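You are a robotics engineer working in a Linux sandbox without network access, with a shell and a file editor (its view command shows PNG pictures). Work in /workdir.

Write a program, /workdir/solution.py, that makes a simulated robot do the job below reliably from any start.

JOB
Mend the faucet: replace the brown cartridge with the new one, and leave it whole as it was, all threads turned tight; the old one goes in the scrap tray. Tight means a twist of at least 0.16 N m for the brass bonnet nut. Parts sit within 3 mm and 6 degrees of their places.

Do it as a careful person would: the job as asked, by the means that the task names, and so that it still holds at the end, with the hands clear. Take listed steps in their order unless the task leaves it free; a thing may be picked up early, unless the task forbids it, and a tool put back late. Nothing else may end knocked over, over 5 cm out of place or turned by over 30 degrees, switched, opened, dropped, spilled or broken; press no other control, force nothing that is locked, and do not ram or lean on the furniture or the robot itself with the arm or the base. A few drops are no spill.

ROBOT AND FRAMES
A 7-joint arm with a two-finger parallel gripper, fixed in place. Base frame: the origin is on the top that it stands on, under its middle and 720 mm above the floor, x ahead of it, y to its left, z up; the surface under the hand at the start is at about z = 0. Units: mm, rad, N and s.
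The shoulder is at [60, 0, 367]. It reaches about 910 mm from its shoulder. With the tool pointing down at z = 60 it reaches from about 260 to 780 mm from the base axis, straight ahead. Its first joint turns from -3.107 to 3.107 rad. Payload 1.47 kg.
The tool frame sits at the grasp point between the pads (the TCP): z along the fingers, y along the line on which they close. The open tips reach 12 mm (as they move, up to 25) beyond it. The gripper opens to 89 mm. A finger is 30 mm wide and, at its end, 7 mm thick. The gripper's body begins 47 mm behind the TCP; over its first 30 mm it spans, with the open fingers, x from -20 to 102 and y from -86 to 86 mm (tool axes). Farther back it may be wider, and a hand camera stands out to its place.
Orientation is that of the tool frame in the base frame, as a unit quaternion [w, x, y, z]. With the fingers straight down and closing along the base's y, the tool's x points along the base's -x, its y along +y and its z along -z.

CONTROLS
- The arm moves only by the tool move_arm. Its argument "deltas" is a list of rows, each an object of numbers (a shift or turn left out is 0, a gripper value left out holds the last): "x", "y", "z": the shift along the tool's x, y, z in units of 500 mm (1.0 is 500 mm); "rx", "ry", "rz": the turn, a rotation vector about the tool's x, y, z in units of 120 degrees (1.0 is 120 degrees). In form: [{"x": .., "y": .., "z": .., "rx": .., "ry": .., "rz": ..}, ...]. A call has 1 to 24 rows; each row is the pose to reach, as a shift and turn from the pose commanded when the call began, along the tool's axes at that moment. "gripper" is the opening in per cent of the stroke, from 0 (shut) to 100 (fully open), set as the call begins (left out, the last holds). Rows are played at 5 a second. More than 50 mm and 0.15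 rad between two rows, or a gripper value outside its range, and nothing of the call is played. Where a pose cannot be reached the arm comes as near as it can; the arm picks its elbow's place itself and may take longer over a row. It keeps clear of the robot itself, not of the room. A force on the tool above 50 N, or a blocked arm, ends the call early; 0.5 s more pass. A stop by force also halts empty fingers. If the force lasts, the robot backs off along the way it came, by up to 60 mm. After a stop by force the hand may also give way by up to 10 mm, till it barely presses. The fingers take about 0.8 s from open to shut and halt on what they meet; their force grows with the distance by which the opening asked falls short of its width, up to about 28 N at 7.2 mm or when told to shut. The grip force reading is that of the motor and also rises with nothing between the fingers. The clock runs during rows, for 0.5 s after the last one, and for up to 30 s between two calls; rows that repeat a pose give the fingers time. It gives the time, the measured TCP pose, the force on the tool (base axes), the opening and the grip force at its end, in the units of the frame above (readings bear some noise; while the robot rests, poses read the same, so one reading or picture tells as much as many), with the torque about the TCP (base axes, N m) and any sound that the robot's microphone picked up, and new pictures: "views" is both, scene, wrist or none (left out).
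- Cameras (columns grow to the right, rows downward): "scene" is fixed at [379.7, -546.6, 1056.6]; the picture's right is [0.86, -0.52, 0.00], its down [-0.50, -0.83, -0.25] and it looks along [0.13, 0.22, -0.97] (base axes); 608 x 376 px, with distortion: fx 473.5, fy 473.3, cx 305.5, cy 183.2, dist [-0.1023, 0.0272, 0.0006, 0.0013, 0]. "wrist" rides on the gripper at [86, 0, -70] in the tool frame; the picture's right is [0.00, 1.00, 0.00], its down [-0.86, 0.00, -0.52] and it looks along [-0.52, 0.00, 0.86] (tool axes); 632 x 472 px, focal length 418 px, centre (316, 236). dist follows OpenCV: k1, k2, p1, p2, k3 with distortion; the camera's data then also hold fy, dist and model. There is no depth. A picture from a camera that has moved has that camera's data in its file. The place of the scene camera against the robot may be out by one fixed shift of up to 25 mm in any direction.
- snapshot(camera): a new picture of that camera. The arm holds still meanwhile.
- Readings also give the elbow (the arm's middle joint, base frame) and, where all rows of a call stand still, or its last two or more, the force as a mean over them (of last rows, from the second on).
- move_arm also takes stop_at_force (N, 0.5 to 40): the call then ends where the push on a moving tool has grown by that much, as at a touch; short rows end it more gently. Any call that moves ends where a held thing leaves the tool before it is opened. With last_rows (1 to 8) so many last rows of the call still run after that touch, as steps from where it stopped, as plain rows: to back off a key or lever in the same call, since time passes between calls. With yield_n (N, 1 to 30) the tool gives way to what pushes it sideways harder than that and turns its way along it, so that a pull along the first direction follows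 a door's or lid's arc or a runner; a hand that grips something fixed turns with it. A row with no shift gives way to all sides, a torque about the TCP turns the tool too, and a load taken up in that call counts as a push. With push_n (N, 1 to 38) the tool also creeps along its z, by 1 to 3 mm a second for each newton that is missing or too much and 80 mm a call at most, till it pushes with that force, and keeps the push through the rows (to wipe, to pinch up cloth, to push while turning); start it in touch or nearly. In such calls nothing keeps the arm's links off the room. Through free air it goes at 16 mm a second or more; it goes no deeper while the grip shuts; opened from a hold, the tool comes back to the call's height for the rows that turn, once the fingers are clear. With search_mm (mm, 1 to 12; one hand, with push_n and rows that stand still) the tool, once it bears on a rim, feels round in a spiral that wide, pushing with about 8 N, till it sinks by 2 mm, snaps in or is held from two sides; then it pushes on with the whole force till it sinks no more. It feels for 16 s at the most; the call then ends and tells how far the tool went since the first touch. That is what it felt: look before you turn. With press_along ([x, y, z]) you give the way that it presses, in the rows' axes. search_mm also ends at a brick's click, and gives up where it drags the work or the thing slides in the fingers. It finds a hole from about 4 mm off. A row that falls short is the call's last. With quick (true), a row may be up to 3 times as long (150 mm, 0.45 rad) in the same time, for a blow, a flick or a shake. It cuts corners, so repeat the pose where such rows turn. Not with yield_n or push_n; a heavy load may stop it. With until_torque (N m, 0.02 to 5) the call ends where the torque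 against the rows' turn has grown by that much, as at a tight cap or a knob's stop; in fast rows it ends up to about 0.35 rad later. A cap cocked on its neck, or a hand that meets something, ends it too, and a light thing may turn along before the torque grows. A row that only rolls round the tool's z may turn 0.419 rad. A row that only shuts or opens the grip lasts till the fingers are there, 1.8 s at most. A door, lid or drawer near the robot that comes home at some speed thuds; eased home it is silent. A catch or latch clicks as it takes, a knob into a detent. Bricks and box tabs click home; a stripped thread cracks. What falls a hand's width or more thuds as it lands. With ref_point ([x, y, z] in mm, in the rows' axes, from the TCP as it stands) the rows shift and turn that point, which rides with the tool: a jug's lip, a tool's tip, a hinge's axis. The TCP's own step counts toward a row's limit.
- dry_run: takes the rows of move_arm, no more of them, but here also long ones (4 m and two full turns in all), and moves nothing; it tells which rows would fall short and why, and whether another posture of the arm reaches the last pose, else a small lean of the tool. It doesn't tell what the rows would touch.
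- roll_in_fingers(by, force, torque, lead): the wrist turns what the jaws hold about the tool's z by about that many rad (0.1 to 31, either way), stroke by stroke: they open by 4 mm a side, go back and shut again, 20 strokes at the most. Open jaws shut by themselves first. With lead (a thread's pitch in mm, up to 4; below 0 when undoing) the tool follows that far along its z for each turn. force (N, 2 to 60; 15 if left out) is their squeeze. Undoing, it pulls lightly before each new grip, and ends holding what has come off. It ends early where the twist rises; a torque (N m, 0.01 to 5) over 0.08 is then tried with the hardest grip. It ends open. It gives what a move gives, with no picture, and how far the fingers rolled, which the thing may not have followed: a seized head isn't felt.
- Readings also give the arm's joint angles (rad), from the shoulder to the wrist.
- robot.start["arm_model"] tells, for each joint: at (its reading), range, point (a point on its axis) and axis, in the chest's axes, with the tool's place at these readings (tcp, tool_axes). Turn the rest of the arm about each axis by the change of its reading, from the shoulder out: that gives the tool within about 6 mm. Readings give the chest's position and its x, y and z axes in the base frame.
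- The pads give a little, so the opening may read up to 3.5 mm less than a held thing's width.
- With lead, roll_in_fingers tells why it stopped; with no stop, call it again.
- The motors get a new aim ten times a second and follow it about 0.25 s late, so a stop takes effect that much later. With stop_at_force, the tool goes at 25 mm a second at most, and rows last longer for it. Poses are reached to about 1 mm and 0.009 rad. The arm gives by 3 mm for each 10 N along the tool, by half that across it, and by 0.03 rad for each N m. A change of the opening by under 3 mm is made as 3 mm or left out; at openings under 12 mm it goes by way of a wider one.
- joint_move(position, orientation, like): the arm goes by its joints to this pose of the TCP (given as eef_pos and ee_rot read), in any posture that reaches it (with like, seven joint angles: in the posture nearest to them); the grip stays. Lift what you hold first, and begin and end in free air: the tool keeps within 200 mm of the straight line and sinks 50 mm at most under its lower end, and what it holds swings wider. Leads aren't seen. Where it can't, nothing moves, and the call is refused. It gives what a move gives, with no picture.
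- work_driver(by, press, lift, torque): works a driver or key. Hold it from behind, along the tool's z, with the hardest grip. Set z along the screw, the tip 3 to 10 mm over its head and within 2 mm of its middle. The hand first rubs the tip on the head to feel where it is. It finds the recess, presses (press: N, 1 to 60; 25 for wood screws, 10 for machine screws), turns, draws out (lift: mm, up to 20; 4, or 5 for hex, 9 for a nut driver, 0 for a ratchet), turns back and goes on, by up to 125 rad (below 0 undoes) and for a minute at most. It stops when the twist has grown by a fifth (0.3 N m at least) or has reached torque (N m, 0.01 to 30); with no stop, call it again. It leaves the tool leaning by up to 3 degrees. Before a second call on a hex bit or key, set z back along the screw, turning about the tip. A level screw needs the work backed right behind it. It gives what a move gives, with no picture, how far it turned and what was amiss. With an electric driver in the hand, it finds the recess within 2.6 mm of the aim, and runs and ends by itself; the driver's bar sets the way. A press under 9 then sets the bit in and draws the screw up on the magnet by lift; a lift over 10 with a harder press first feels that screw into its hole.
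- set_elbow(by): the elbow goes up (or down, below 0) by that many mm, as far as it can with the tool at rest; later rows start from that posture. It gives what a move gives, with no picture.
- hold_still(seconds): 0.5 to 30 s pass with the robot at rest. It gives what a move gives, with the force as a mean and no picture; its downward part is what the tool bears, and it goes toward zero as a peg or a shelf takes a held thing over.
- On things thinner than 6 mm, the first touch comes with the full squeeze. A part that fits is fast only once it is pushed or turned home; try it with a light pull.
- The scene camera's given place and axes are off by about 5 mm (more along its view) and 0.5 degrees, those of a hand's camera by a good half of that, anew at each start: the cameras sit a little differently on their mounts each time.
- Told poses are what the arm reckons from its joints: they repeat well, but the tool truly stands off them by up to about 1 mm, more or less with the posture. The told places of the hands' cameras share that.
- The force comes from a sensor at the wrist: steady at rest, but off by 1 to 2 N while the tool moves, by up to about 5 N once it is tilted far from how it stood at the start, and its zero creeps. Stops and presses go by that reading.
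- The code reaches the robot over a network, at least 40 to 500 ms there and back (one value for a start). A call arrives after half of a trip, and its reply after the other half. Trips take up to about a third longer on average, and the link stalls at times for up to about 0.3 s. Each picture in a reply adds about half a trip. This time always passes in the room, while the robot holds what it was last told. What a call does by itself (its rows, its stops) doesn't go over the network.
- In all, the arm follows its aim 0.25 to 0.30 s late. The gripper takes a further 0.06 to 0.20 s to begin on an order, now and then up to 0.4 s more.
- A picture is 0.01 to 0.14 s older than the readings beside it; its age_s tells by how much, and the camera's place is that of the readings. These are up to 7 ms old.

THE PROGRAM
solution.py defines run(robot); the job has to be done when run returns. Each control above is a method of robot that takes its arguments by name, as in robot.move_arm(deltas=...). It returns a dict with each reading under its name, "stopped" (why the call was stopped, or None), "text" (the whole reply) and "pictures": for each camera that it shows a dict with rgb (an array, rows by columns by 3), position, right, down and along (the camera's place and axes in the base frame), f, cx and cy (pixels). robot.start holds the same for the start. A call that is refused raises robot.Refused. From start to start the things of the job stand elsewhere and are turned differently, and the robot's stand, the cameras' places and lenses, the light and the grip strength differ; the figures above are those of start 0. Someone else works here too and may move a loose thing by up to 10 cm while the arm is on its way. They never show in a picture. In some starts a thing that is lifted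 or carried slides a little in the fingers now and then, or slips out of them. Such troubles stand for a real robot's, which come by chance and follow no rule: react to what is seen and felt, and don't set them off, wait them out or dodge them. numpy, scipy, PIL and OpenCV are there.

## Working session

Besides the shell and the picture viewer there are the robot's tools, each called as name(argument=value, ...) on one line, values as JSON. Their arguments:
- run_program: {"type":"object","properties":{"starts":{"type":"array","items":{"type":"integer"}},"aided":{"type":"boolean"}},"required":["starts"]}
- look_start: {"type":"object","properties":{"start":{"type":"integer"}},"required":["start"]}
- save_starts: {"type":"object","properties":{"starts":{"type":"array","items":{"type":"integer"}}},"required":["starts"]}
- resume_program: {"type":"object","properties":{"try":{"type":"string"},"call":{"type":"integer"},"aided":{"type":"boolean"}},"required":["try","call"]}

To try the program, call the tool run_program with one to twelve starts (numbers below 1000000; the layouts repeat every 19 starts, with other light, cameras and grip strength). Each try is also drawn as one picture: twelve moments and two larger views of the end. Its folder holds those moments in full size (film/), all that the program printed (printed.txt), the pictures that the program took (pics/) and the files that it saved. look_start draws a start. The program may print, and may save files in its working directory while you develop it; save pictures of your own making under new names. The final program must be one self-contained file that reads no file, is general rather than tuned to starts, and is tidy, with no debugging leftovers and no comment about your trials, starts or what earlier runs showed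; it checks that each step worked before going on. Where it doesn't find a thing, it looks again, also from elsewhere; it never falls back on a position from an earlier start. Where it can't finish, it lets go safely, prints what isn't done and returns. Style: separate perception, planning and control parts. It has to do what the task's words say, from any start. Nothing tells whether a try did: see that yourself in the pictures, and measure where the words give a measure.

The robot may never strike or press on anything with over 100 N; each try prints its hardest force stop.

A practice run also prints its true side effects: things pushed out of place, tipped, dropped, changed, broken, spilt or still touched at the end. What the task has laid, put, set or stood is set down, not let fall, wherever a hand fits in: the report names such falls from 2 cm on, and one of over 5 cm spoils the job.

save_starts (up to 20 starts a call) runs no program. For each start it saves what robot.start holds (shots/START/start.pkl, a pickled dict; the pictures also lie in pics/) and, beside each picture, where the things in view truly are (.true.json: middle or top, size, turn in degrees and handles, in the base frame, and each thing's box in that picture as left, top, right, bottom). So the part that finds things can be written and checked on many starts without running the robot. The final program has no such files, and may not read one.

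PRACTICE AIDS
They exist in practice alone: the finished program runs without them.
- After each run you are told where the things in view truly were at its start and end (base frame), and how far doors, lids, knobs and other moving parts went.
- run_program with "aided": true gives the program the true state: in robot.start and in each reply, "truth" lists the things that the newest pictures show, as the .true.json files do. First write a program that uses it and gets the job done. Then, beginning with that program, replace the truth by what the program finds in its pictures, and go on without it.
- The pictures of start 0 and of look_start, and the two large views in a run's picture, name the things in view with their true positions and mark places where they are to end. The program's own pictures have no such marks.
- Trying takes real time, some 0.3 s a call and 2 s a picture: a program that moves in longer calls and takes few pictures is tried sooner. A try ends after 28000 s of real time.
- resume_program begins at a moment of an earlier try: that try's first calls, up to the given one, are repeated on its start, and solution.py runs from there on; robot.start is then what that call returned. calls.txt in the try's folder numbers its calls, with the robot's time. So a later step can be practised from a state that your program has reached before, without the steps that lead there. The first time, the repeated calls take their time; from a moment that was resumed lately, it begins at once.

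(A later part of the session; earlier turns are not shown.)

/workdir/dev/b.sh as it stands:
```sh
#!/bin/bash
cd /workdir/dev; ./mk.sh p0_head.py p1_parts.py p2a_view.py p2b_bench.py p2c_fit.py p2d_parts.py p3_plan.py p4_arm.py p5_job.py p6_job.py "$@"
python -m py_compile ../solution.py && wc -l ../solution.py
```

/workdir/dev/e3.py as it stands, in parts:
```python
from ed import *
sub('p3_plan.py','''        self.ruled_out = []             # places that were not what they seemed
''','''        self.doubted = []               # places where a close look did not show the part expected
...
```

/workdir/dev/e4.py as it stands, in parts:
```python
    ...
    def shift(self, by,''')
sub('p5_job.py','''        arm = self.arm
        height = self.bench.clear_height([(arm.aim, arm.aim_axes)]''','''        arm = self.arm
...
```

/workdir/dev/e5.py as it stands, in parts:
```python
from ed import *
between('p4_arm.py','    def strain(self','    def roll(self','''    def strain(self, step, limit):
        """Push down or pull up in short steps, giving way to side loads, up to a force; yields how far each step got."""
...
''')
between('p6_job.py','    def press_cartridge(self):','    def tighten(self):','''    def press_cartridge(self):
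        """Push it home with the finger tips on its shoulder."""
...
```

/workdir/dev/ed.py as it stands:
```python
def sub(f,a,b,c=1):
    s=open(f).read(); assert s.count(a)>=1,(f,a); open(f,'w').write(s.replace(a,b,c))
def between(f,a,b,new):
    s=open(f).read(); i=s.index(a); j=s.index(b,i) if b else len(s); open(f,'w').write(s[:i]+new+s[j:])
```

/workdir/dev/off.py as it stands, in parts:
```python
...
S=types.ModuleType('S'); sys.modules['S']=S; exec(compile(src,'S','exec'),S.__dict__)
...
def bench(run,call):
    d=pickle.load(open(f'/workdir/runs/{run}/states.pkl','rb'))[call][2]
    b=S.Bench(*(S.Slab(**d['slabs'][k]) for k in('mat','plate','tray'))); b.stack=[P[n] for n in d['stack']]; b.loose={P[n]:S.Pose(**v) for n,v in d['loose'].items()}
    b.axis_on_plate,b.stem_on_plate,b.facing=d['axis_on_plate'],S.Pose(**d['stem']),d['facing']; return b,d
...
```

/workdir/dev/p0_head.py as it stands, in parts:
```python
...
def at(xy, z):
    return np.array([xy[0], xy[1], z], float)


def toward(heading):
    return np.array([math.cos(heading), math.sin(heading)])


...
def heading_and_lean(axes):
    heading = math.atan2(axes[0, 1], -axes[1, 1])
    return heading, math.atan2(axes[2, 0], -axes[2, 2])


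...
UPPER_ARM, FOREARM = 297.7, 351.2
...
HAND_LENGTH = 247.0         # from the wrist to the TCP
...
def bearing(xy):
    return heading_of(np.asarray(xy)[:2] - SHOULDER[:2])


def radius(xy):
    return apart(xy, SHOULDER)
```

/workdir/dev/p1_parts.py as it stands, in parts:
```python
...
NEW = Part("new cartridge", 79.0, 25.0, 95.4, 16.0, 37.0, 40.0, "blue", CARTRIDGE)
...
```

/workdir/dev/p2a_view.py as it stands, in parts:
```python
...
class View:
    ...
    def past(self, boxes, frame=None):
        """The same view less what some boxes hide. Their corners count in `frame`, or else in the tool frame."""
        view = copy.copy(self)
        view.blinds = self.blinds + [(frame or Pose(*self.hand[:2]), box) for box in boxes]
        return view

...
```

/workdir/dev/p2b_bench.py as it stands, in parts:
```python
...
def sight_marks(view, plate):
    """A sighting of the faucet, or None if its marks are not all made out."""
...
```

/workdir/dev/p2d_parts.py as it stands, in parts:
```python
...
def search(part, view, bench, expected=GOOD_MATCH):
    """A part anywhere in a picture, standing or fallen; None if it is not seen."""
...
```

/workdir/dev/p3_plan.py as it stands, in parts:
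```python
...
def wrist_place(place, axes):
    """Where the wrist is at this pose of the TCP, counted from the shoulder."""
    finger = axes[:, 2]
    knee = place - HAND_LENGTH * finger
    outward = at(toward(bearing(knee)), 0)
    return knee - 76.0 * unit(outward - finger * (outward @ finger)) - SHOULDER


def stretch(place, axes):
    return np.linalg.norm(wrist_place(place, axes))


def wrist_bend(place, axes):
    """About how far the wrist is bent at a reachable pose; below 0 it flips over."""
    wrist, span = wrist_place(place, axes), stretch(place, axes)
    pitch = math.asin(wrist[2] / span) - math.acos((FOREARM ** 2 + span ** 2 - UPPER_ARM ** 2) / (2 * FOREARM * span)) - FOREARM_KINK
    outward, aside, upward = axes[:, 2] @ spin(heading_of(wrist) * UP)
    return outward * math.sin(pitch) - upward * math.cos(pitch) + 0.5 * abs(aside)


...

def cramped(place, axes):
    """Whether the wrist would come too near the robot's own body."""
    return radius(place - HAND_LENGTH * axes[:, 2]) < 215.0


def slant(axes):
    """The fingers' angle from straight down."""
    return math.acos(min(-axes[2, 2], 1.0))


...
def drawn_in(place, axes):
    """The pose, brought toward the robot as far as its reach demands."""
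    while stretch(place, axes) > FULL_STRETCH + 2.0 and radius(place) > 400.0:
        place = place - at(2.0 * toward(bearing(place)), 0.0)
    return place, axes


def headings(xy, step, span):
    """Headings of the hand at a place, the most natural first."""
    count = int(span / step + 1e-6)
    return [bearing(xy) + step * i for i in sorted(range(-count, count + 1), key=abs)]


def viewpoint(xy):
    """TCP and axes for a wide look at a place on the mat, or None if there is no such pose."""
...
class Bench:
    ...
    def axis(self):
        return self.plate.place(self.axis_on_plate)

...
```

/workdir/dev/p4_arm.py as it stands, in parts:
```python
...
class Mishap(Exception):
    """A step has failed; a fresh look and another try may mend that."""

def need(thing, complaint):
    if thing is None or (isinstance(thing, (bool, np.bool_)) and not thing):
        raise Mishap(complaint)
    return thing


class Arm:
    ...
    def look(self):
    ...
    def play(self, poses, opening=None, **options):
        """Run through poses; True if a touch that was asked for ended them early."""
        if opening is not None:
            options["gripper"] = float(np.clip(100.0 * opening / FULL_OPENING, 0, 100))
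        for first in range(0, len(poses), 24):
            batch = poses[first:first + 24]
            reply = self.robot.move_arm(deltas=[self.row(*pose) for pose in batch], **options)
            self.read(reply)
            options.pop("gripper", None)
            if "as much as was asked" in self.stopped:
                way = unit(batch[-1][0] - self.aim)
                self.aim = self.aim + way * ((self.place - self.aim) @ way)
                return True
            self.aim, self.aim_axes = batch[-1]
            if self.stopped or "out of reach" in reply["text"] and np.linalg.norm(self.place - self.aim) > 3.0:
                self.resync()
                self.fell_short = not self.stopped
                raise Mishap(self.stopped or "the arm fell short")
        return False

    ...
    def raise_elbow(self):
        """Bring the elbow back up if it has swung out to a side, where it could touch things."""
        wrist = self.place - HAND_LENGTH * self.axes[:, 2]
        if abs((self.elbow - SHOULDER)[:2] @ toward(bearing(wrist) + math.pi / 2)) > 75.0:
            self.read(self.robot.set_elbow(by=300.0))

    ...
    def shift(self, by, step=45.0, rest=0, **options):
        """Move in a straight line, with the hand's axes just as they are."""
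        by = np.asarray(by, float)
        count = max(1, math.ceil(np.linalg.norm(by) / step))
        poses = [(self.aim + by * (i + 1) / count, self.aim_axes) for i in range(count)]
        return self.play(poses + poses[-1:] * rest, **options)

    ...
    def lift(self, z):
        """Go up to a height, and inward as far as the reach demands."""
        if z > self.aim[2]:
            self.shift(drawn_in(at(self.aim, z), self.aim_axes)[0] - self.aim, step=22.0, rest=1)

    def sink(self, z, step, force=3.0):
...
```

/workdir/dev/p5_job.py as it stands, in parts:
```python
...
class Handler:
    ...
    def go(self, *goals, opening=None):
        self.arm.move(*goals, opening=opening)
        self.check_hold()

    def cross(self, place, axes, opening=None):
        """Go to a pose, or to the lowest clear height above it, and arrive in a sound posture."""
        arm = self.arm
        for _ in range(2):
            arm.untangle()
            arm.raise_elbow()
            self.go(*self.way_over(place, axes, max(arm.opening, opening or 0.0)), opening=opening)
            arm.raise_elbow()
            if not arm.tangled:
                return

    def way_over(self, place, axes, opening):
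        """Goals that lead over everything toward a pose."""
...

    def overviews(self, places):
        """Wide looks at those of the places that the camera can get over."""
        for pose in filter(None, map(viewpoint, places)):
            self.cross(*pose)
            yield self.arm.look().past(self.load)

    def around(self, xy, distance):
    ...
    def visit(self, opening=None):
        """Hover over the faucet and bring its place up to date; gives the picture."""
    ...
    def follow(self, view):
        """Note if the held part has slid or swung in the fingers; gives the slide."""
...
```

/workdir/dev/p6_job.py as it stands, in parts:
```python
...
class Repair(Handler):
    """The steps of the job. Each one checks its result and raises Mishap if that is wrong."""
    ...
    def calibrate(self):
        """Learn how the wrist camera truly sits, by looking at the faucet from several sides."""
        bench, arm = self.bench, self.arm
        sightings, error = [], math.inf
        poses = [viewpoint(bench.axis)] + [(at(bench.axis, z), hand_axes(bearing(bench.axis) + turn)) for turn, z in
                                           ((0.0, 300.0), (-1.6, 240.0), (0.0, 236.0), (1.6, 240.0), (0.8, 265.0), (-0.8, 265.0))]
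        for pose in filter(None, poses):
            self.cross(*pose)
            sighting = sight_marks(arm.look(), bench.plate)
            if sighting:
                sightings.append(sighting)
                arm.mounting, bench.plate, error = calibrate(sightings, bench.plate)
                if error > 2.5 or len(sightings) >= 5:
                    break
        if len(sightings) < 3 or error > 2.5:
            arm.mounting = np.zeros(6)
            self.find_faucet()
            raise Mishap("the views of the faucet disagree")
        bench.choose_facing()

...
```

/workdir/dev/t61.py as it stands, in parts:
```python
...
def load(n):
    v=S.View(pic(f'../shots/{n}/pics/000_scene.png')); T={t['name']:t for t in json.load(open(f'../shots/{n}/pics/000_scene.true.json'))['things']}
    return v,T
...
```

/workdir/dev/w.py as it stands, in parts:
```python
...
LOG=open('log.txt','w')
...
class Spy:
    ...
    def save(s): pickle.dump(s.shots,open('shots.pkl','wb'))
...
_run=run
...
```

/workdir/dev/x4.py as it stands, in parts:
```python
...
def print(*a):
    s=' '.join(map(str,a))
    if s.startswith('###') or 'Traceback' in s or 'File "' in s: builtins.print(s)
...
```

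```bash
cd /workdir/dev; grep -v "truth" ../runs/051_start210/log.txt | head -36 | sed -E 's/ F\[[^]]*\]//; s/M\[[^]]*\]//' | cut -c1-420
```

```text
1 /survey snapshot shot 1
     > find_mat = Slab([ 472.32 -294.08] h-89.42) [0.6s]
2 /survey.overviews.cross.go move24  t6.4 p[697.1, -275.9, 336.6] w88.9 q7 0.311 Z[-27.4, 12.0]  E605 J[-0.93, 0.49, 0.61, 1.67, -0.49, 0.55] 
3 /survey.overviews snapshot shot 2
4 /survey.overviews.cross.go move9  t9.3 p[441.2, -272.6, 337.8] w88.9 q7 -0.304 Z[-24.3, 16.9]  E658 J[-1.11, -0.35, 0.51, 2.54, 0.41, 0.39] 
5 /survey.overviews snapshot shot 3
6 /survey.overviews.cross.go move14  t13.2 p[231.6, -264.4, 338.8] w88.9 q7 0.941 Z[15.1, 25.8]  E538 J[-1.68, -1.06, 0.89, 2.69, 0.32, 1.01] 
7 /survey.overviews.cross set_0 {'by': 300.0} t14.9 p[231.3, -264.5, 338.4] w88.9 q7 1.527 Z[14.9, 25.8]  E624 J[-1.02, -0.69, 0.33, 2.69, -0.38, 1.03] ['out of reach, approached as far as the arm can: row 1']
8 /survey.overviews snapshot shot 4
     > find_mat = Slab([ 466.78 -295.48] h-88.80) [1.4s]
     > find_plate = Slab([ 214.12 -275.58] h102.00) [0.3s]
     > find_tray = Slab([ 592.58 -371.58] h150.00) [0.3s]
     > search(new cartridge) = Pose([ 744.98 -166.01   12.5 ] h0.0 up[ 0.   0.  57.3]) [0.7s]
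9 /calibrate.cross set_0 {'by': 300.0} t19.1 p[231.4, -264.2, 338.5] w88.9 q7 1.621 Z[15.0, 25.7]  E630 J[-0.85, -0.66, 0.18, 2.68, -0.49, 1.07] ['out of reach, approached as far as the arm can: row 1']
10 /calibrate.cross.go move2  t20.3 p[231.7, -242.2, 337.6] w88.9 q7 1.607 Z[14.0, 26.2]  E618 J[-0.8, -0.74, 0.2, 2.72, -0.46, 1.1] 
11 /calibrate snapshot shot 5
     > calibrate = ([-0.07  0.   -2.22  0.   -0.   -0.  ], Slab([ 211.2  -274.25] h-78.16), 0.08) [0.0s]
12 /calibrate.cross.go move10  t21.8 p[231.8, -243.8, 336.9] w88.9 q7 1.585 Z[13.4, 26.0]  E618 J[-0.8, -0.74, 0.18, 2.72, -0.46, 1.09] ["out of reach, approached as far as the arm can: row 1 (row 1: the arm would meet the robot's body; short by 5.0 mm and 0.105 rad)"]
!!! MISHAP ('the arm fell short',)
13 /calibrate.cross move6  t23.3 p[231.7, -243.0, 356.6] w88.9 q7 1.445 Z[13.5, 26.0]  E608 J[-0.98, -0.79, 0.33, 2.69, -0.32, 1.1] ["out of reach, approached as far as the arm can: row 2 (row 2: the arm would meet the robot's body; short by 17.0 mm and 0.0 rad)"]
!!! MISHAP ('the arm fell short',)
14 /calibrate.cross join0  t24.6 p[260.0, -257.0, 380.3] w88.9 q7 1.164 Z[10.5, 20.2]  E632 J[-0.95, -0.64, 0.25, 2.51, -0.27, 1.16] 
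15 /calibrate.cross join0  t25.9 p[283.0, -279.2, 400.6] w88.9 q7 0.866 Z[7.8, 14.4]  E649 J[-0.97, -0.5, 0.2, 2.33, -0.19, 1.22] 
16 /calibrate.cross join0  t27.2 p[301.3, -307.2, 417.4] w88.9 q7 0.583 Z[4.7, 9.0]  E660 J[-0.94, -0.36, 0.11, 2.16, -0.14, 1.28] 
17 /calibrate.cross join0  t28.5 p[315.9, -340.8, 428.7] w88.9 q7 0.295 Z[2.3, 4.3]  E665 J[-0.92, -0.21, 0.03, 1.98, -0.07, 1.34] 
18 /calibrate.cross join0  t29.8 p[327.1, -376.9, 434.8] w88.9 q7 -0.002 Z[-0.2, 0.1]  E663 J[-0.92, -0.06, -0.03, 1.8, 0.0, 1.4] 
19 /calibrate.cross.go move10  t32.9 p[228.8, -241.4, 337.5] w88.9 q7 1.48 Z[14.1, 26.3]  E607 J[-1.01, -0.8, 0.38, 2.74, -0.31, 1.05] 
20 /calibrate.cross set_0 {'by': 300.0} t34.1 p[229.1, -241.4, 337.5] w88.9 q7 1.55 Z[14.1, 26.1]  E613 J[-0.9, -0.77, 0.28, 2.73, -0.39, 1.08] ['out of reach, approached as far as the arm can: row 1']
21 /calibrate snapshot shot 6
     > calibrate = ([-0.01 -0.   -2.12 -0.   -0.   -0.  ], Slab([ 210.8  -274.12] h-78.17), 0.08) [0.0s]
22 /calibrate.cross set_0 {'by': 300.0} t35.6 p[229.0, -241.3, 337.4] w88.9 q7 1.55 Z[14.1, 26.1]  E613 J[-0.9, -0.77, 0.28, 2.73, -0.39, 1.08] ['out of reach, approached as far as the arm can: row 1']
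23 /calibrate.cross.go move10  t36.6 p[229.0, -241.2, 336.4] w88.9 q7 1.536 Z[13.9, 25.9]  E613 J[-0.9, -0.77, 0.27, 2.73, -0.39, 1.08] ["out of reach, approached as far as the arm can: row 1 (row 1: the arm would meet the robot's body; short by 5.0 mm and 0.105 rad)"]
!!! MISHAP ('the arm fell short',)
24 /calibrate.cross move6  t37.6 p[228.8, -241.2, 340.1] w88.9 q7 1.531 Z[13.9, 25.9]  E612 J[-0.9, -0.77, 0.27, 2.73, -0.39, 1.09] ["out of reach, approached as far as the arm can: row 1 (row 1: the arm would meet the robot's body; short by 15.0 mm and 0.0 rad)"]
!!! MISHAP ('the arm fell short',)
25 /calibrate.cross join0  t38.9 p[255.9, -256.7, 366.2] w88.9 q7 1.234 Z[11.7, 20.1]  E635 J[-0.9, -0.62, 0.21, 2.54, -0.32, 1.15] 
```

```bash
cd /workdir/dev; cat > t66.py <<'E'
from off import *
import re,glob,ast,collections
rows=[]
for f in sorted(glob.glob('../runs/*/log.txt')):
    for l in open(f):
        m=re.search(r'^(\d+) (\S*.*?) (move|set_|join)\d* .*? p(\[[^]]*\]).* q7 (\S+).* E(\d+) J(\[[^]]*\])(.*)',l)
        if m: rows.append((f[8:-8],int(m[1]),m[2],ast.literal_eval(m[4]),ast.literal_eval(m[7]),m[8]))
print(len(rows))
print(collections.Counter(re.sub(r'[\d.]+','',x) for r in rows for x in re.findall(r'\(row \d+: ([^;)]*)',r[5])))
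seen=set()
for r in rows:
    if 'meet the robot' in r[5] and (r[0],r[2]) not in seen: seen.add((r[0],r[2])); print(r[0],r[1],r[2][-40:],r[3],r[4])
print()
J=np.array([r[4] for r in rows]); print(np.percentile(J[:,1],[0,.1,1,5]),np.percentile(J[:,3],[95,99,99.9,100]))
c=collections.defaultdict(list)
for r in rows:
    if r[4][1]<-0.5 and 'meet' not in r[5]: c[r[2].split('/')[1].split('.')[0]+('.overviews' if 'overviews' in r[2] else '')].append(r[4][1])
for k,v in c.items(): print(k,len(v),min(v))
E
python t66.py; python - <<'E'
import pickle
s=pickle.load(open('/workdir/shots/210/start.pkl','rb')); print(s['arm_model']); print(s['text'][:1500])
E
```

```text
5737
Counter({"the arm would meet the robot's body": 23, 'joint , ,  at its end ( is at the shoulder': 6, 'joint ,  at its end ( is at the shoulder': 5, 'joint  at its end ( is at the shoulder': 4, 'the arm is stretched': 1})
051_start210 12 /calibrate.cross.go [231.8, -243.8, 336.9] [-0.8, -0.74, 0.18, 2.72, -0.46, 1.09]
051_start210 13 /calibrate.cross [231.7, -243.0, 356.6] [-0.98, -0.79, 0.33, 2.69, -0.32, 1.1]

[-1.47 -1.46 -0.97 -0.88] [2.77 2.87 2.99 3.04]
survey.overviews 38 -1.14
calibrate 72 -0.91
leave 8 -0.9
recover.overviews 386 -1.47
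lay_aside 25 -0.99
recover 94 -1.47
scrap 5 -1.47
install 9 -0.97
scrap.overviews 4 -0.68
check_tray.overviews 5 -0.82
install.overviews 7 -0.93
{'at': [-1.66243, 0.18431, -0.02513, 1.55561, 0.00436, 1.40132, 1.45334], 'range': [[-3.05433, 3.05433], [-2.02458, 2.05949], [-3.05433, 3.05433], [-0.05236, 3.15905], [-3.05433, 3.05433], [-1.65806, 3.10669], [-3.05433, 3.05433]], 'point': [[60.0, 0.0, 0.0], [60.0, 0.0, 0.0], [55.1, -53.5, 288.1], [49.1, -104.7, 278.5], [8.5, -453.0, 297.2], [8.5, -453.0, 297.2], [-0.4, -528.6, 200.3]], 'axis': [[0.0, 0.0, 1.0], [0.9958, -0.0915, 0.0], [-0.0168, -0.1825, 0.9831], [0.9932, -0.116, -0.0046], [-0.1151, -0.979, -0.1682], [0.9932, -0.1167, -0.0003], [-0.0004, -0.0005, -1.0]], 'slides': [False, False, False, False, False, False, False], 'tcp': [-0.5, -528.6, 50.5], 'tool_axes': [[-1.0, -0.0004, 0.0004], [-0.0004, 1.0, -0.0005], [-0.0004, -0.0005, -1.0]]}
time: 0.0
eef_pos: [-0.7, -528.8, 417.5]
ee_rot: [0.0, 0.0, 1.0, 0.0]
contact_force: [0.1, 0.0, 0.0]
moment: [0.0, 0.01, 0.0]
width: 88.9
grasp_force: 0.1
joint angles: [-1.662, 0.185, -0.024, 1.555, 0.003, 1.401, 1.454]
elbow: [48.9, -104.9, 645.0]
chest position: [0.1, -0.0, 366.9]
chest axes: [[1.0, 0.0, 0.0], [0.0, 1.0, 0.0], [0.0, 0.0, 1.0]]
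```

```bash
cd /workdir/dev; cat > t67.py <<'E'
from off import *
# coverage of viewpoints and their kind by radius
for r in (180,220,260,300,340,380,420,460,600,700,780,820,860,900,940):
    v=S.viewpoint(np.array([60.+r,0]))
    if v is None: print(r,None); continue
    p,a=v; w=S.wrist_place(p,a); sp=np.linalg.norm(w)
    back=math.asin(w[2]/sp)+math.acos((S.UPPER_ARM**2+sp**2-S.FOREARM**2)/(2*S.UPPER_ARM*sp))-math.pi/2
    print(r,p.round(),np.round(S.heading_and_lean(a),2),'back',round(back,2),'bend',round(S.wrist_bend(p,a),2))
E
python t67.py
cat > e_next.py <<'E'
from ed import *
sub('p3_plan.py','''    """Whether the wrist would come too near the robot's own body."""
    return radius(place - HAND_LENGTH * axes[:, 2]) < 215.0
''','''    """Whether the wrist would come too near the robot's own body, or the upper arm lean back against its column."""
    wrist, span = wrist_place(place, axes), stretch(place, axes)
    rise = math.asin(wrist[2] / span) + math.acos(np.clip((UPPER_ARM ** 2 + span ** 2 - FOREARM ** 2) / (2 * UPPER_ARM * span), -1, 1))
    return radius(place - HAND_LENGTH * axes[:, 2]) < 215.0 or rise > math.pi / 2 + 0.55
''')
sub('p4_arm.py','''def need(thing''','''class OutOfReach(Mishap):
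    """The arm could not follow."""


def need(thing''')
sub('p4_arm.py','''raise Mishap(self.stopped or "the arm fell short")''','''raise Mishap(self.stopped) if self.stopped else OutOfReach("the arm fell short")''')
sub('p5_job.py','''            self.go(*self.way_over(place, axes, max(arm.opening, opening or 0.0)), opening=opening)
            arm.raise_elbow()
            if not arm.tangled:
                return
''','''            with suppress(OutOfReach):
                self.go(*self.way_over(place, axes, max(arm.opening, opening or 0.0)), opening=opening)
                arm.raise_elbow()
                if not arm.tangled:
                    return
        if arm.fell_short:
            raise OutOfReach("the arm does not get there")
''')
sub('p5_job.py','''    def overviews(self, places):
        """Wide looks at those of the places that the camera can get over."""
        for pose in filter(None, map(viewpoint, places)):
            self.cross(*pose)
            yield self.arm.look().past(self.load)
''','''    def looks(self, poses):
        """Pictures from those of the poses that the arm gets to."""
        for pose in filter(None, poses):
            with suppress(OutOfReach):
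                self.cross(*pose)
                yield self.arm.look().past(self.load)

    def overviews(self, places):
        return self.looks(map(viewpoint, places))
''')
sub('p6_job.py','''        for pose in filter(None, poses):
            self.cross(*pose)
            sighting = sight_marks(arm.look(), bench.plate)
''','''        for view in self.looks(poses):
            sighting = sight_marks(view, bench.plate)
''')
E
python e_next.py; python t67.py
```

```text
180 [237.  38. 337.] [-1.5   0.55] back 0.67 bend 1.11
220 [277.  38. 337.] [-1.5   0.55] back 0.54 bend 1.12
260 [299.  32. 337.] [-1.    0.55] back 0.76 bend 1.09
300 [339.  32. 337.] [-1.    0.55] back 0.6 bend 1.05
340 [379.  32. 337.] [-1.    0.55] back 0.45 bend 1.0
380 [407.  18. 337.] [-0.5   0.55] back 0.58 bend 0.76
420 [442.   0. 337.] [0.   0.55] back 0.49 bend 0.44
460 [482.   0. 337.] [0.   0.55] back 0.32 bend 0.38
600 [622.   0. 337.] [0.   0.55] back -0.17 bend 0.35
700 [722.   0. 337.] [0.   0.55] back -0.49 bend 0.44
780 [802.   0. 337.] [0.   0.55] back -0.76 bend 0.56
820 [842.   0. 337.] [0.   0.55] back -0.93 bend 0.65
860 [817.   0. 323.] [0.   0.75] back -0.77 bend 0.22
900 [857.   0. 323.] [0.   0.75] back -0.91 bend 0.31
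940 [897.   0. 323.] [0.   0.75] back -1.1 bend 0.44
180 [233. 103. 323.] [-1.5   0.75] back 0.27 bend 1.1
220 [277.  38. 337.] [-1.5   0.55] back 0.54 bend 1.12
260 [317.  38. 337.] [-1.5   0.55] back 0.41 bend 1.11
300 [357.  38. 337.] [-1.5   0.55] back 0.28 bend 1.1
340 [379.  32. 337.] [-1.    0.55] back 0.45 bend 1.0
380 [419.  32. 337.] [-1.    0.55] back 0.3 bend 0.96
420 [442.   0. 337.] [0.   0.55] back 0.49 bend 0.44
460 [482.   0. 337.] [0.   0.55] back 0.32 bend 0.38
600 [622.   0. 337.] [0.   0.55] back -0.17 bend 0.35
700 [722.   0. 337.] [0.   0.55] back -0.49 bend 0.44
780 [802.   0. 337.] [0.   0.55] back -0.76 bend 0.56
820 [842.   0. 337.] [0.   0.55] back -0.93 bend 0.65
860 [817.   0. 323.] [0.   0.75] back -0.77 bend 0.22
900 [857.   0. 323.] [0.   0.75] back -0.91 bend 0.31
940 [897.   0. 323.] [0.   0.75] back -1.1 bend 0.44
```

```bash
cd /workdir/dev; cat > e_next.py <<'E'
from ed import *
between('p3_plan.py','def cramped(','def slant(','''def leans_back(place, axes):
    """Whether the upper arm would lean so far back that it might meet the robot's column."""
    wrist, span = wrist_place(place, axes), stretch(place, axes)
    spread = math.acos(np.clip((UPPER_ARM ** 2 + span ** 2 - FOREARM ** 2) / (2 * UPPER_ARM * span), -1, 1))
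    return math.asin(wrist[2] / span) + spread > math.pi / 2 + 0.55


def cramped(place, axes):
    """Whether the arm would come too near the robot's own body."""
    return radius(place - HAND_LENGTH * axes[:, 2]) < 215.0 or leans_back(place, axes)


''')
sub('p3_plan.py','''def headings(xy''','''def pushed_out(place, axes):
    """The pose, brought away from the robot until the upper arm is clear of its column."""
    while leans_back(place, axes):
        place = place + at(2.0 * toward(bearing(place)), 0.0)
    return place, axes


def headings(xy''')
sub('p4_arm.py','''        """Go up to a height, and inward as far as the reach demands."""
        if z > self.aim[2]:
            self.shift(drawn_in(at(self.aim, z), self.aim_axes)[0] - self.aim, step=22.0, rest=1)
''','''        """Go up to a height, and inward or outward as far as the reach demands."""
        if z > self.aim[2]:
            place, _ = pushed_out(*drawn_in(at(self.aim, z), self.aim_axes))
            self.shift(place - self.aim, step=22.0, rest=1)
''')
E
python e_next.py; python t67.py | head -3; cat st.py | head -60; cat > x9.py <<'E'

def _early(self,part):
    self.visit(part.opening)
    for p in (self.bench.loose[NEW].foot,): print('new',p.round(1),'axis',self.bench.axis.round(1),'mat',self.bench.mat.middle.round(),'tray',self.bench.tray.middle.round(),'t',self.robot.last['time'])
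    raise SystemExit
Repair.lay_aside=_early
def run(robot):
    spy=Spy(robot)
    try: _run(spy)
    except SystemExit: pass
    except Exception: print(traceback.format_exc()[-1200:])
    finally: spy.save(); LOG.flush()
E
./b.sh w.py x9.py
```

```text
180 [233. 103. 323.] [-1.5   0.75] back 0.27 bend 1.1
220 [277.  38. 337.] [-1.5   0.55] back 0.54 bend 1.12
260 [317.  38. 337.] [-1.5   0.55] back 0.41 bend 1.11

import random
def stress(robot,seed,chance,parts=None):
    rng=random.Random(seed); spy=Spy(robot); inner=Spy.__getattr__; box={'armed':False,'n':0}
    def move_arm(**k):
        r=box.get('r'); rows=k['deltas']; real=inner(spy,'move_arm')
        if r and box['armed'] and r.part and 'stop_at_force' not in k and len(rows)>=3 and abs(rows[-1]['x'])+abs(rows[-1]['y'])+abs(rows[-1]['z'])>0.04 and rng.random()<chance:
            i=rng.randrange(1,len(rows)-1); box['armed']=False; box['n']+=1
            real(**{**k,'deltas':rows[:i]})
            m=lambda w:(np.array([w['x'],w['y'],w['z']]),spin(np.array([w['rx'],w['ry'],w['rz']])*math.radians(120)))
            p0,R0=m(rows[i-1]); more=[]
            for w in rows[i:i+3]:
                p,R=m(w); more.append(dict(zip('x y z rx ry rz'.split(),map(float,[*(R0.T@(p-p0)),*(Rotation.from_matrix(R0.T@R).as_rotvec()/math.radians(120))]))))
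            o=real(deltas=more,gripper=min(100,(r.gripped+5)/.888)); o=real(deltas=[{}]*4); o=real(deltas=[{}],gripper=0.0)
            s=inner(spy,'snapshot')(camera='scene'); T={t['name']:t for t in s.get('truth',[])}
            key={'lever':'lever','dome':'dome','limit ring':'ring','bonnet nut':'nut','washer':'washer','old cartridge':'brown','new cartridge':'new c'}[r.part.name]
            t=[(t['centre'],t['tilt']) for n,t in T.items() if key in n]
            LOG.write(f"### SLIP {r.part.name} {spy.tag} at {o['eef_pos']} -> {t}\n")
            return {**o,'stopped':'the held thing left the tool (test)'}
        return real(**k)
    spy.move_arm=move_arm
    r=box['r']=Repair(spy)
    steps=[(r.survey,None),(r.calibrate,None)]+[(r.lay_aside,p) for p in (LEVER,DOME,RING,NUT,WASHER)]+[(r.scrap,OLD)]+[(r.install,p) for p in (NEW,WASHER,NUT,RING,DOME,LEVER)]+[(r.check_tray,OLD)]
    try:
        for step,part in steps:
            box['armed']=parts is None or part in parts
            try: r.attempt(step,part)
            except Mishap as e:
                print('### FAILED',step.__name__,part and part.name); LOG.write(f'### FAILED {step.__name__} {part and part.name}\n')
                if r.part or part in (None,NEW) or step==r.lay_aside and part in r.bench.stack: break
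        r.leave()
    except Exception: print(traceback.format_exc()[-1200:]); LOG.write(traceback.format_exc())
    finally: spy.save(); LOG.flush()
import builtins
def print(*a):
    s=' '.join(map(str,a))
    if s.startswith('###') or 'Traceback' in s or 'File "' in s: builtins.print(s)
def run(robot):
    stress(robot,int(abs(robot.start['pictures']['scene']['position'][0])*100),0.45)
2231 ../solution.py
```

run_program(starts=[210,214,5017,5002,5085,5010,5065,5045,5037,5091,5042,5013], aided=true)

```text
start 210: the program ran to its end; ended at 44 s after 23 calls; force stops 0; side effects: none; picture: runs/052_start210/film.png
truly, at the start (base frame, mm): faucet body middle [218.0, -298.0, 62.0], turned 12.0 degrees; new cartridge middle [742.0, -166.0, 52.0], turned 132.0 degrees; chrome faucet lever middle [218.0, -300.0, 169.0], turned 12.0 degrees; chrome dome cover middle [212.0, -271.0, 127.0], turned 12.0 degrees; scrap tray top [588.0, -371.0, 16.0], turned 151.0 degrees
truly, at the end (base frame, mm): faucet body middle [218.0, -298.0, 62.0], turned 12.0 degrees; new cartridge middle [742.0, -166.0, 52.0], turned 132.0 degrees; chrome faucet lever middle [218.0, -300.0, 169.0], turned 12.0 degrees; chrome dome cover middle [212.0, -271.0, 127.0], turned 12.0 degrees; scrap tray top [588.0, -371.0, 16.0], turned 151.0 degrees; faucet parts board middle [468.0, -293.0, 6.0], turned 1.0 degrees; leaflet middle [470.0, -18.0, 133.0], turned 0.0 degrees; scrap tray middle [588.0, -371.0, 25.0], turned 151.0 degrees
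new [ 744.9 -166.2   12.5] axis [ 212.1 -270.4] mat [ 467. -295.] tray [ 592. -372.] t 43.7

start 214: the program ran to its end; ended at 41 s after 19 calls; force stops 0; side effects: none; picture: runs/052_start214/film.png
truly, at the start (base frame, mm): faucet body middle [18.0, -479.0, 62.0], turned -71.0 degrees; new cartridge middle [299.0, -783.0, 52.0], turned -54.0 degrees; chrome faucet lever middle [16.0, -480.0, 169.0], turned -71.0 degrees; chrome dome cover middle [44.0, -470.0, 127.0], turned -71.0 degrees; scrap tray top [342.0, -673.0, 16.0], turned 14.0 degrees; leaflet middle [319.0, -345.0, 133.0], turned -45.0 degrees; white guest towel middle [505.0, -39.0, 176.0], its own corners [[419.0, 31.0, 60.0], [574.0, -122.0, 59.0], [592.0, -107.0, 88.0], [436.0, 45.0, 88.0]], 11% lying open
truly, at the end (base frame, mm): faucet body middle [18.0, -479.0, 62.0], turned -71.0 degrees; new cartridge middle [299.0, -783.0, 52.0], turned -54.0 degrees; chrome faucet lever middle [16.0, -480.0, 169.0], turned -71.0 degrees; chrome dome cover middle [44.0, -470.0, 127.0], turned -71.0 degrees; scrap tray top [342.0, -673.0, 16.0], turned 14.0 degrees; faucet parts board middle [107.0, -547.0, 6.0], turned -43.0 degrees; leaflet middle [319.0, -345.0, 133.0], turned -45.0 degrees; scrap tray middle [342.0, -673.0, 25.0], turned 14.0 degrees
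new [ 302.  -785.6   12.5] axis [  43.7 -470.1] mat [ 110. -549.] tray [ 346. -676.] t 40.5

start 5017: the program ran to its end; ended at 44 s after 21 calls; force stops 0; side effects: none; picture: runs/052_start5017/film.png
truly, at the start (base frame, mm): faucet body middle [218.0, -298.0, 62.0], turned 12.0 degrees; new cartridge middle [742.0, -166.0, 52.0], turned 132.0 degrees; chrome faucet lever middle [218.0, -300.0, 169.0], turned 12.0 degrees; chrome dome cover middle [212.0, -271.0, 127.0], turned 12.0 degrees; scrap tray top [588.0, -371.0, 16.0], turned 151.0 degrees; faucet parts board middle [468.0, -293.0, 6.0], turned 1.0 degrees
truly, at the end (base frame, mm): faucet body middle [218.0, -298.0, 62.0], turned 12.0 degrees; new cartridge middle [742.0, -166.0, 52.0], turned 132.0 degrees; chrome faucet lever middle [218.0, -300.0, 169.0], turned 12.0 degrees; chrome dome cover middle [212.0, -271.0, 127.0], turned 12.0 degrees; scrap tray top [588.0, -371.0, 16.0], turned 151.0 degrees; faucet parts board middle [468.0, -293.0, 6.0], turned 1.0 degrees; leaflet middle [470.0, -18.0, 133.0], turned 0.0 degrees; scrap tray middle [588.0, -371.0, 25.0], turned 151.0 degrees
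new [ 744.9 -162.8   12.5] axis [ 212.8 -270.3] mat [ 468. -292.] tray [ 592. -371.] t 43.6

start 5002: the program ran to its end; ended at 38 s after 20 calls; force stops 0; side effects: none; picture: runs/052_start5002/film.png
truly, at the start (base frame, mm): faucet body middle [18.0, -479.0, 62.0], turned -71.0 degrees; new cartridge middle [299.0, -783.0, 52.0], turned -54.0 degrees; chrome faucet lever middle [16.0, -480.0, 169.0], turned -71.0 degrees; chrome dome cover middle [44.0, -470.0, 127.0], turned -71.0 degrees; scrap tray top [343.0, -673.0, 16.0], turned 14.0 degrees; leaflet middle [320.0, -345.0, 133.0], turned -45.0 degrees; faucet parts board middle [107.0, -547.0, 6.0], turned -43.0 degrees
truly, at the end (base frame, mm): faucet body middle [18.0, -479.0, 62.0], turned -71.0 degrees; new cartridge middle [299.0, -783.0, 52.0], turned -54.0 degrees; chrome faucet lever middle [16.0, -480.0, 169.0], turned -71.0 degrees; chrome dome cover middle [44.0, -470.0, 127.0], turned -71.0 degrees; scrap tray top [343.0, -673.0, 16.0], turned 14.0 degrees; faucet parts board middle [107.0, -547.0, 6.0], turned -43.0 degrees; leaflet middle [320.0, -345.0, 133.0], turned -45.0 degrees; scrap tray middle [343.0, -673.0, 25.0], turned 14.0 degrees
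new [ 301.1 -787.6   12.5] axis [  43.8 -471.2] mat [ 104. -545.] tray [ 344. -676.] t 38.1

start 5085: the program ran to its end; ended at 41 s after 19 calls; force stops 0; side effects: none; picture: runs/052_start5085/film.png
truly, at the start (base frame, mm): faucet body middle [93.0, -480.0, 62.0], turned -43.0 degrees; new cartridge middle [268.0, -786.0, 52.0], turned 70.0 degrees; chrome faucet lever middle [92.0, -481.0, 169.0], turned -43.0 degrees; chrome dome cover middle [112.0, -460.0, 127.0], turned -43.0 degrees; scrap tray top [275.0, -575.0, 16.0], turned -74.0 degrees; leaflet middle [314.0, -343.0, 133.0], turned -45.0 degrees; white guest towel middle [505.0, -39.0, 176.0], its own corners [[419.0, 31.0, 60.0], [574.0, -122.0, 59.0], [592.0, -107.0, 88.0], [436.0, 45.0, 88.0]], 11% lying open
truly, at the end (base frame, mm): faucet body middle [93.0, -480.0, 62.0], turned -43.0 degrees; new cartridge middle [268.0, -786.0, 52.0], turned 70.0 degrees; chrome faucet lever middle [92.0, -481.0, 169.0], turned -43.0 degrees; chrome dome cover middle [112.0, -460.0, 127.0], turned -43.0 degrees; scrap tray top [275.0, -575.0, 16.0], turned -74.0 degrees; faucet parts board middle [125.0, -539.0, 6.0], turned -45.0 degrees; leaflet middle [314.0, -343.0, 133.0], turned -45.0 degrees; scrap tray middle [275.0, -575.0, 25.0], turned -74.0 degrees
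new [ 267.7 -784.8   12.5] axis [ 112.4 -459.5] mat [ 126. -538.] tray [ 273. -574.] t 40.4

start 5010: the program ran to its end; ended at 53 s after 22 calls; force stops 0; side effects: none; picture: runs/052_start5010/film.png
truly, at the start (base frame, mm): faucet body middle [426.0, -329.0, 62.0], turned -25.0 degrees; new cartridge middle [768.0, -213.0, 52.0], turned -122.0 degrees; chrome faucet lever middle [425.0, -331.0, 169.0], turned -25.0 degrees; chrome dome cover middle [438.0, -304.0, 127.0], turned -25.0 degrees; scrap tray top [674.0, -364.0, 16.0], turned -64.0 degrees; leaflet middle [488.0, -27.0, 133.0], turned 1.0 degrees; white guest towel middle [384.0, 330.0, 176.0], its own corners [[275.0, 318.0, 60.0], [493.0, 320.0, 59.0], [494.0, 343.0, 88.0], [276.0, 340.0, 88.0]], 11% lying open
truly, at the end (base frame, mm): faucet body middle [426.0, -329.0, 62.0], turned -25.0 degrees; new cartridge middle [768.0, -213.0, 52.0], turned -122.0 degrees; chrome faucet lever middle [425.0, -331.0, 169.0], turned -25.0 degrees; chrome dome cover middle [438.0, -304.0, 127.0], turned -25.0 degrees; scrap tray top [674.0, -364.0, 16.0], turned -64.0 degrees; faucet parts board middle [451.0, -299.0, 6.0], turned 0.0 degrees; leaflet middle [488.0, -27.0, 133.0], turned 1.0 degrees; scrap tray middle [674.0, -364.0, 25.0], turned -64.0 degrees
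new [ 772.2 -215.    12.5] axis [ 437.5 -305.2] mat [ 444. -301.] tray [ 677. -368.] t 52.2

start 5065: the program ran to its end; ended at 45 s after 23 calls; force stops 0; side effects: none; picture: runs/052_start5065/film.png
truly, at the start (base frame, mm): faucet body middle [224.0, -354.0, 62.0], turned 23.0 degrees; new cartridge middle [722.0, -202.0, 52.0], turned -153.0 degrees; chrome faucet lever middle [224.0, -356.0, 169.0], turned 23.0 degrees; chrome dome cover middle [213.0, -329.0, 127.0], turned 23.0 degrees; scrap tray top [514.0, -292.0, 16.0], turned -81.0 degrees; leaflet middle [422.0, -18.0, 133.0], turned 0.0 degrees; scrap tray middle [514.0, -292.0, 25.0], turned -81.0 degrees; faucet parts board middle [420.0, -293.0, 6.0], turned 0.0 degrees
truly, at the end (base frame, mm): faucet body middle [224.0, -354.0, 62.0], turned 23.0 degrees; new cartridge middle [722.0, -202.0, 52.0], turned -153.0 degrees; chrome faucet lever middle [224.0, -356.0, 169.0], turned 23.0 degrees; chrome dome cover middle [213.0, -329.0, 127.0], turned 23.0 degrees; scrap tray top [514.0, -292.0, 16.0], turned -81.0 degrees; faucet parts board middle [420.0, -293.0, 6.0], turned 0.0 degrees; scrap tray middle [514.0, -292.0, 25.0], turned -81.0 degrees; leaflet middle [422.0, -18.0, 133.0], turned 0.0 degrees
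new [ 720.9 -200.4   12.5] axis [ 212.7 -328.4] mat [ 420. -291.] tray [ 514. -290.] t 44.9

start 5045: the program ran to its end; ended at 43 s after 20 calls; force stops 0; side effects: none; picture: runs/052_start5045/film.png
truly, at the start (base frame, mm): faucet body middle [57.0, -446.0, 62.0], turned -55.0 degrees; new cartridge middle [408.0, -719.0, 52.0], turned 165.0 degrees; chrome faucet lever middle [55.0, -447.0, 169.0], turned -55.0 degrees; chrome dome cover middle [80.0, -430.0, 127.0], turned -55.0 degrees; scrap tray top [198.0, -599.0, 16.0], turned 89.0 degrees; faucet parts board middle [116.0, -533.0, 6.0], turned -46.0 degrees
truly, at the end (base frame, mm): faucet body middle [57.0, -446.0, 62.0], turned -55.0 degrees; new cartridge middle [408.0, -719.0, 52.0], turned 165.0 degrees; chrome faucet lever middle [55.0, -447.0, 169.0], turned -55.0 degrees; chrome dome cover middle [80.0, -430.0, 127.0], turned -55.0 degrees; scrap tray top [198.0, -599.0, 16.0], turned 89.0 degrees; faucet parts board middle [116.0, -533.0, 6.0], turned -46.0 degrees; leaflet middle [319.0, -345.0, 133.0], turned -45.0 degrees; scrap tray middle [198.0, -599.0, 25.0], turned 89.0 degrees
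new [ 405.  -719.8   12.5] axis [  78.5 -430.4] mat [ 114. -533.] tray [ 198. -602.] t 42.4

start 5037: the program ran to its end; ended at 40 s after 21 calls; force stops 0; side effects: none; picture: runs/052_start5037/film.png
truly, at the start (base frame, mm): faucet body middle [209.0, -315.0, 62.0], turned -17.0 degrees; new cartridge middle [779.0, -208.0, 52.0], turned -80.0 degrees; chrome faucet lever middle [208.0, -317.0, 169.0], turned -17.0 degrees; chrome dome cover middle [217.0, -288.0, 127.0], turned -17.0 degrees; scrap tray top [432.0, -206.0, 16.0], turned 2.0 degrees; leaflet middle [435.0, -28.0, 133.0], turned 0.0 degrees; scrap tray middle [432.0, -206.0, 25.0], turned 2.0 degrees; faucet parts board middle [448.0, -315.0, 6.0], turned 0.0 degrees
truly, at the end (base frame, mm): faucet body middle [209.0, -315.0, 62.0], turned -17.0 degrees; new cartridge middle [779.0, -208.0, 52.0], turned -80.0 degrees; chrome faucet lever middle [208.0, -317.0, 169.0], turned -17.0 degrees; chrome dome cover middle [217.0, -288.0, 127.0], turned -17.0 degrees; scrap tray top [432.0, -206.0, 16.0], turned 2.0 degrees; scrap tray middle [432.0, -206.0, 25.0], turned 2.0 degrees; faucet parts board middle [448.0, -315.0, 6.0], turned 0.0 degrees; leaflet middle [435.0, -28.0, 133.0], turned 0.0 degrees
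new [ 783.3 -205.    12.5] axis [ 217.6 -287.7] mat [ 452. -315.] tray [ 434. -207.] t 39.9

start 5091: the program ran to its end; ended at 39 s after 22 calls; force stops 0; side effects: none; picture: runs/052_start5091/film.png
truly, at the start (base frame, mm): faucet body middle [330.0, 224.0, 62.0], turned 136.0 degrees; new cartridge middle [246.0, 779.0, 52.0], turned -141.0 degrees; chrome faucet lever middle [331.0, 225.0, 169.0], turned 136.0 degrees; chrome dome cover middle [311.0, 204.0, 127.0], turned 136.0 degrees; scrap tray top [315.0, 568.0, 16.0], turned 77.0 degrees
truly, at the end (base frame, mm): faucet body middle [330.0, 224.0, 62.0], turned 136.0 degrees; new cartridge middle [246.0, 779.0, 52.0], turned -141.0 degrees; chrome faucet lever middle [331.0, 225.0, 169.0], turned 136.0 degrees; chrome dome cover middle [311.0, 204.0, 127.0], turned 136.0 degrees; scrap tray top [315.0, 568.0, 16.0], turned 77.0 degrees; faucet parts board middle [322.0, 461.0, 6.0], turned 91.0 degrees; scrap tray middle [315.0, 568.0, 25.0], turned 77.0 degrees; leaflet middle [35.0, 510.0, 133.0], turned 90.0 degrees
new [242.8 775.8  12.5] axis [309.2 203.5] mat [318. 459.] tray [313. 565.] t 38.8

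start 5042: the program ran to its end; ended at 38 s after 20 calls; force stops 0; side effects: none; picture: runs/052_start5042/film.png
truly, at the start (base frame, mm): faucet body middle [66.0, -453.0, 62.0], turned -48.0 degrees; new cartridge middle [374.0, -607.0, 52.0], turned -32.0 degrees; chrome faucet lever middle [65.0, -454.0, 169.0], turned -48.0 degrees; chrome dome cover middle [87.0, -434.0, 127.0], turned -48.0 degrees; scrap tray top [220.0, -603.0, 16.0], turned 93.0 degrees
truly, at the end (base frame, mm): faucet body middle [66.0, -453.0, 62.0], turned -48.0 degrees; new cartridge middle [374.0, -607.0, 52.0], turned -32.0 degrees; chrome faucet lever middle [65.0, -454.0, 169.0], turned -48.0 degrees; chrome dome cover middle [87.0, -434.0, 127.0], turned -48.0 degrees; scrap tray top [220.0, -603.0, 16.0], turned 93.0 degrees; faucet parts board middle [90.0, -504.0, 6.0], turned -45.0 degrees; leaflet middle [295.0, -337.0, 133.0], turned -45.0 degrees; scrap tray middle [220.0, -603.0, 25.0], turned 93.0 degrees
new [ 374.1 -610.8   12.5] axis [  87.1 -434.5] mat [  91. -510.] tray [ 220. -609.] t 38.0

start 5013: the program ran to its end; ended at 39 s after 20 calls; force stops 0; side effects: none; picture: runs/052_start5013/film.png
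truly, at the start (base frame, mm): faucet body middle [-5.0, -503.0, 62.0], turned -61.0 degrees; new cartridge middle [410.0, -648.0, 52.0], turned 14.0 degrees; chrome faucet lever middle [-6.0, -504.0, 169.0], turned -61.0 degrees; chrome dome cover middle [20.0, -490.0, 127.0], turned -61.0 degrees; scrap tray top [219.0, -641.0, 16.0], turned -15.0 degrees
truly, at the end (base frame, mm): faucet body middle [-5.0, -503.0, 62.0], turned -61.0 degrees; new cartridge middle [410.0, -648.0, 52.0], turned 14.0 degrees; chrome faucet lever middle [-6.0, -504.0, 169.0], turned -61.0 degrees; chrome dome cover middle [20.0, -490.0, 127.0], turned -61.0 degrees; scrap tray top [219.0, -641.0, 16.0], turned -15.0 degrees; faucet parts board middle [98.0, -528.0, 6.0], turned -42.0 degrees; scrap tray middle [219.0, -641.0, 25.0], turned -15.0 degrees; leaflet middle [320.0, -345.0, 133.0], turned -45.0 degrees
new [ 412.3 -643.    12.5] axis [  19.7 -489.9] mat [ 100. -527.] tray [ 221. -639.] t 38.4
```

```bash
cd /workdir/dev; grep -c "MISHAP" ../runs/052_*/log.txt | grep -v ":0"; grep -h "short by" ../runs/052_*/log.txt | cut -c1-200 | head; ./b.sh; python lint.py; md5sum ../solution.py; mkdir -p old6; cp p*.py ../solution.py old6/
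```

```text
2137 ../solution.py
unused top ['run']
Shape unused [] set()
Part unused [] set()
Pose unused [] set()
Slab unused [] set()
View unused [] set()
Sighting unused [] set()
Grip unused [] set()
Bench unused [] set()
Mishap unused [] set()
OutOfReach unused [] set()
Arm unused [] set()
Handler unused [] set()
Repair unused [] set()
max line 133 lines 2137
b3228b2025cc146ac63a276ef6fce306  ../solution.py
```

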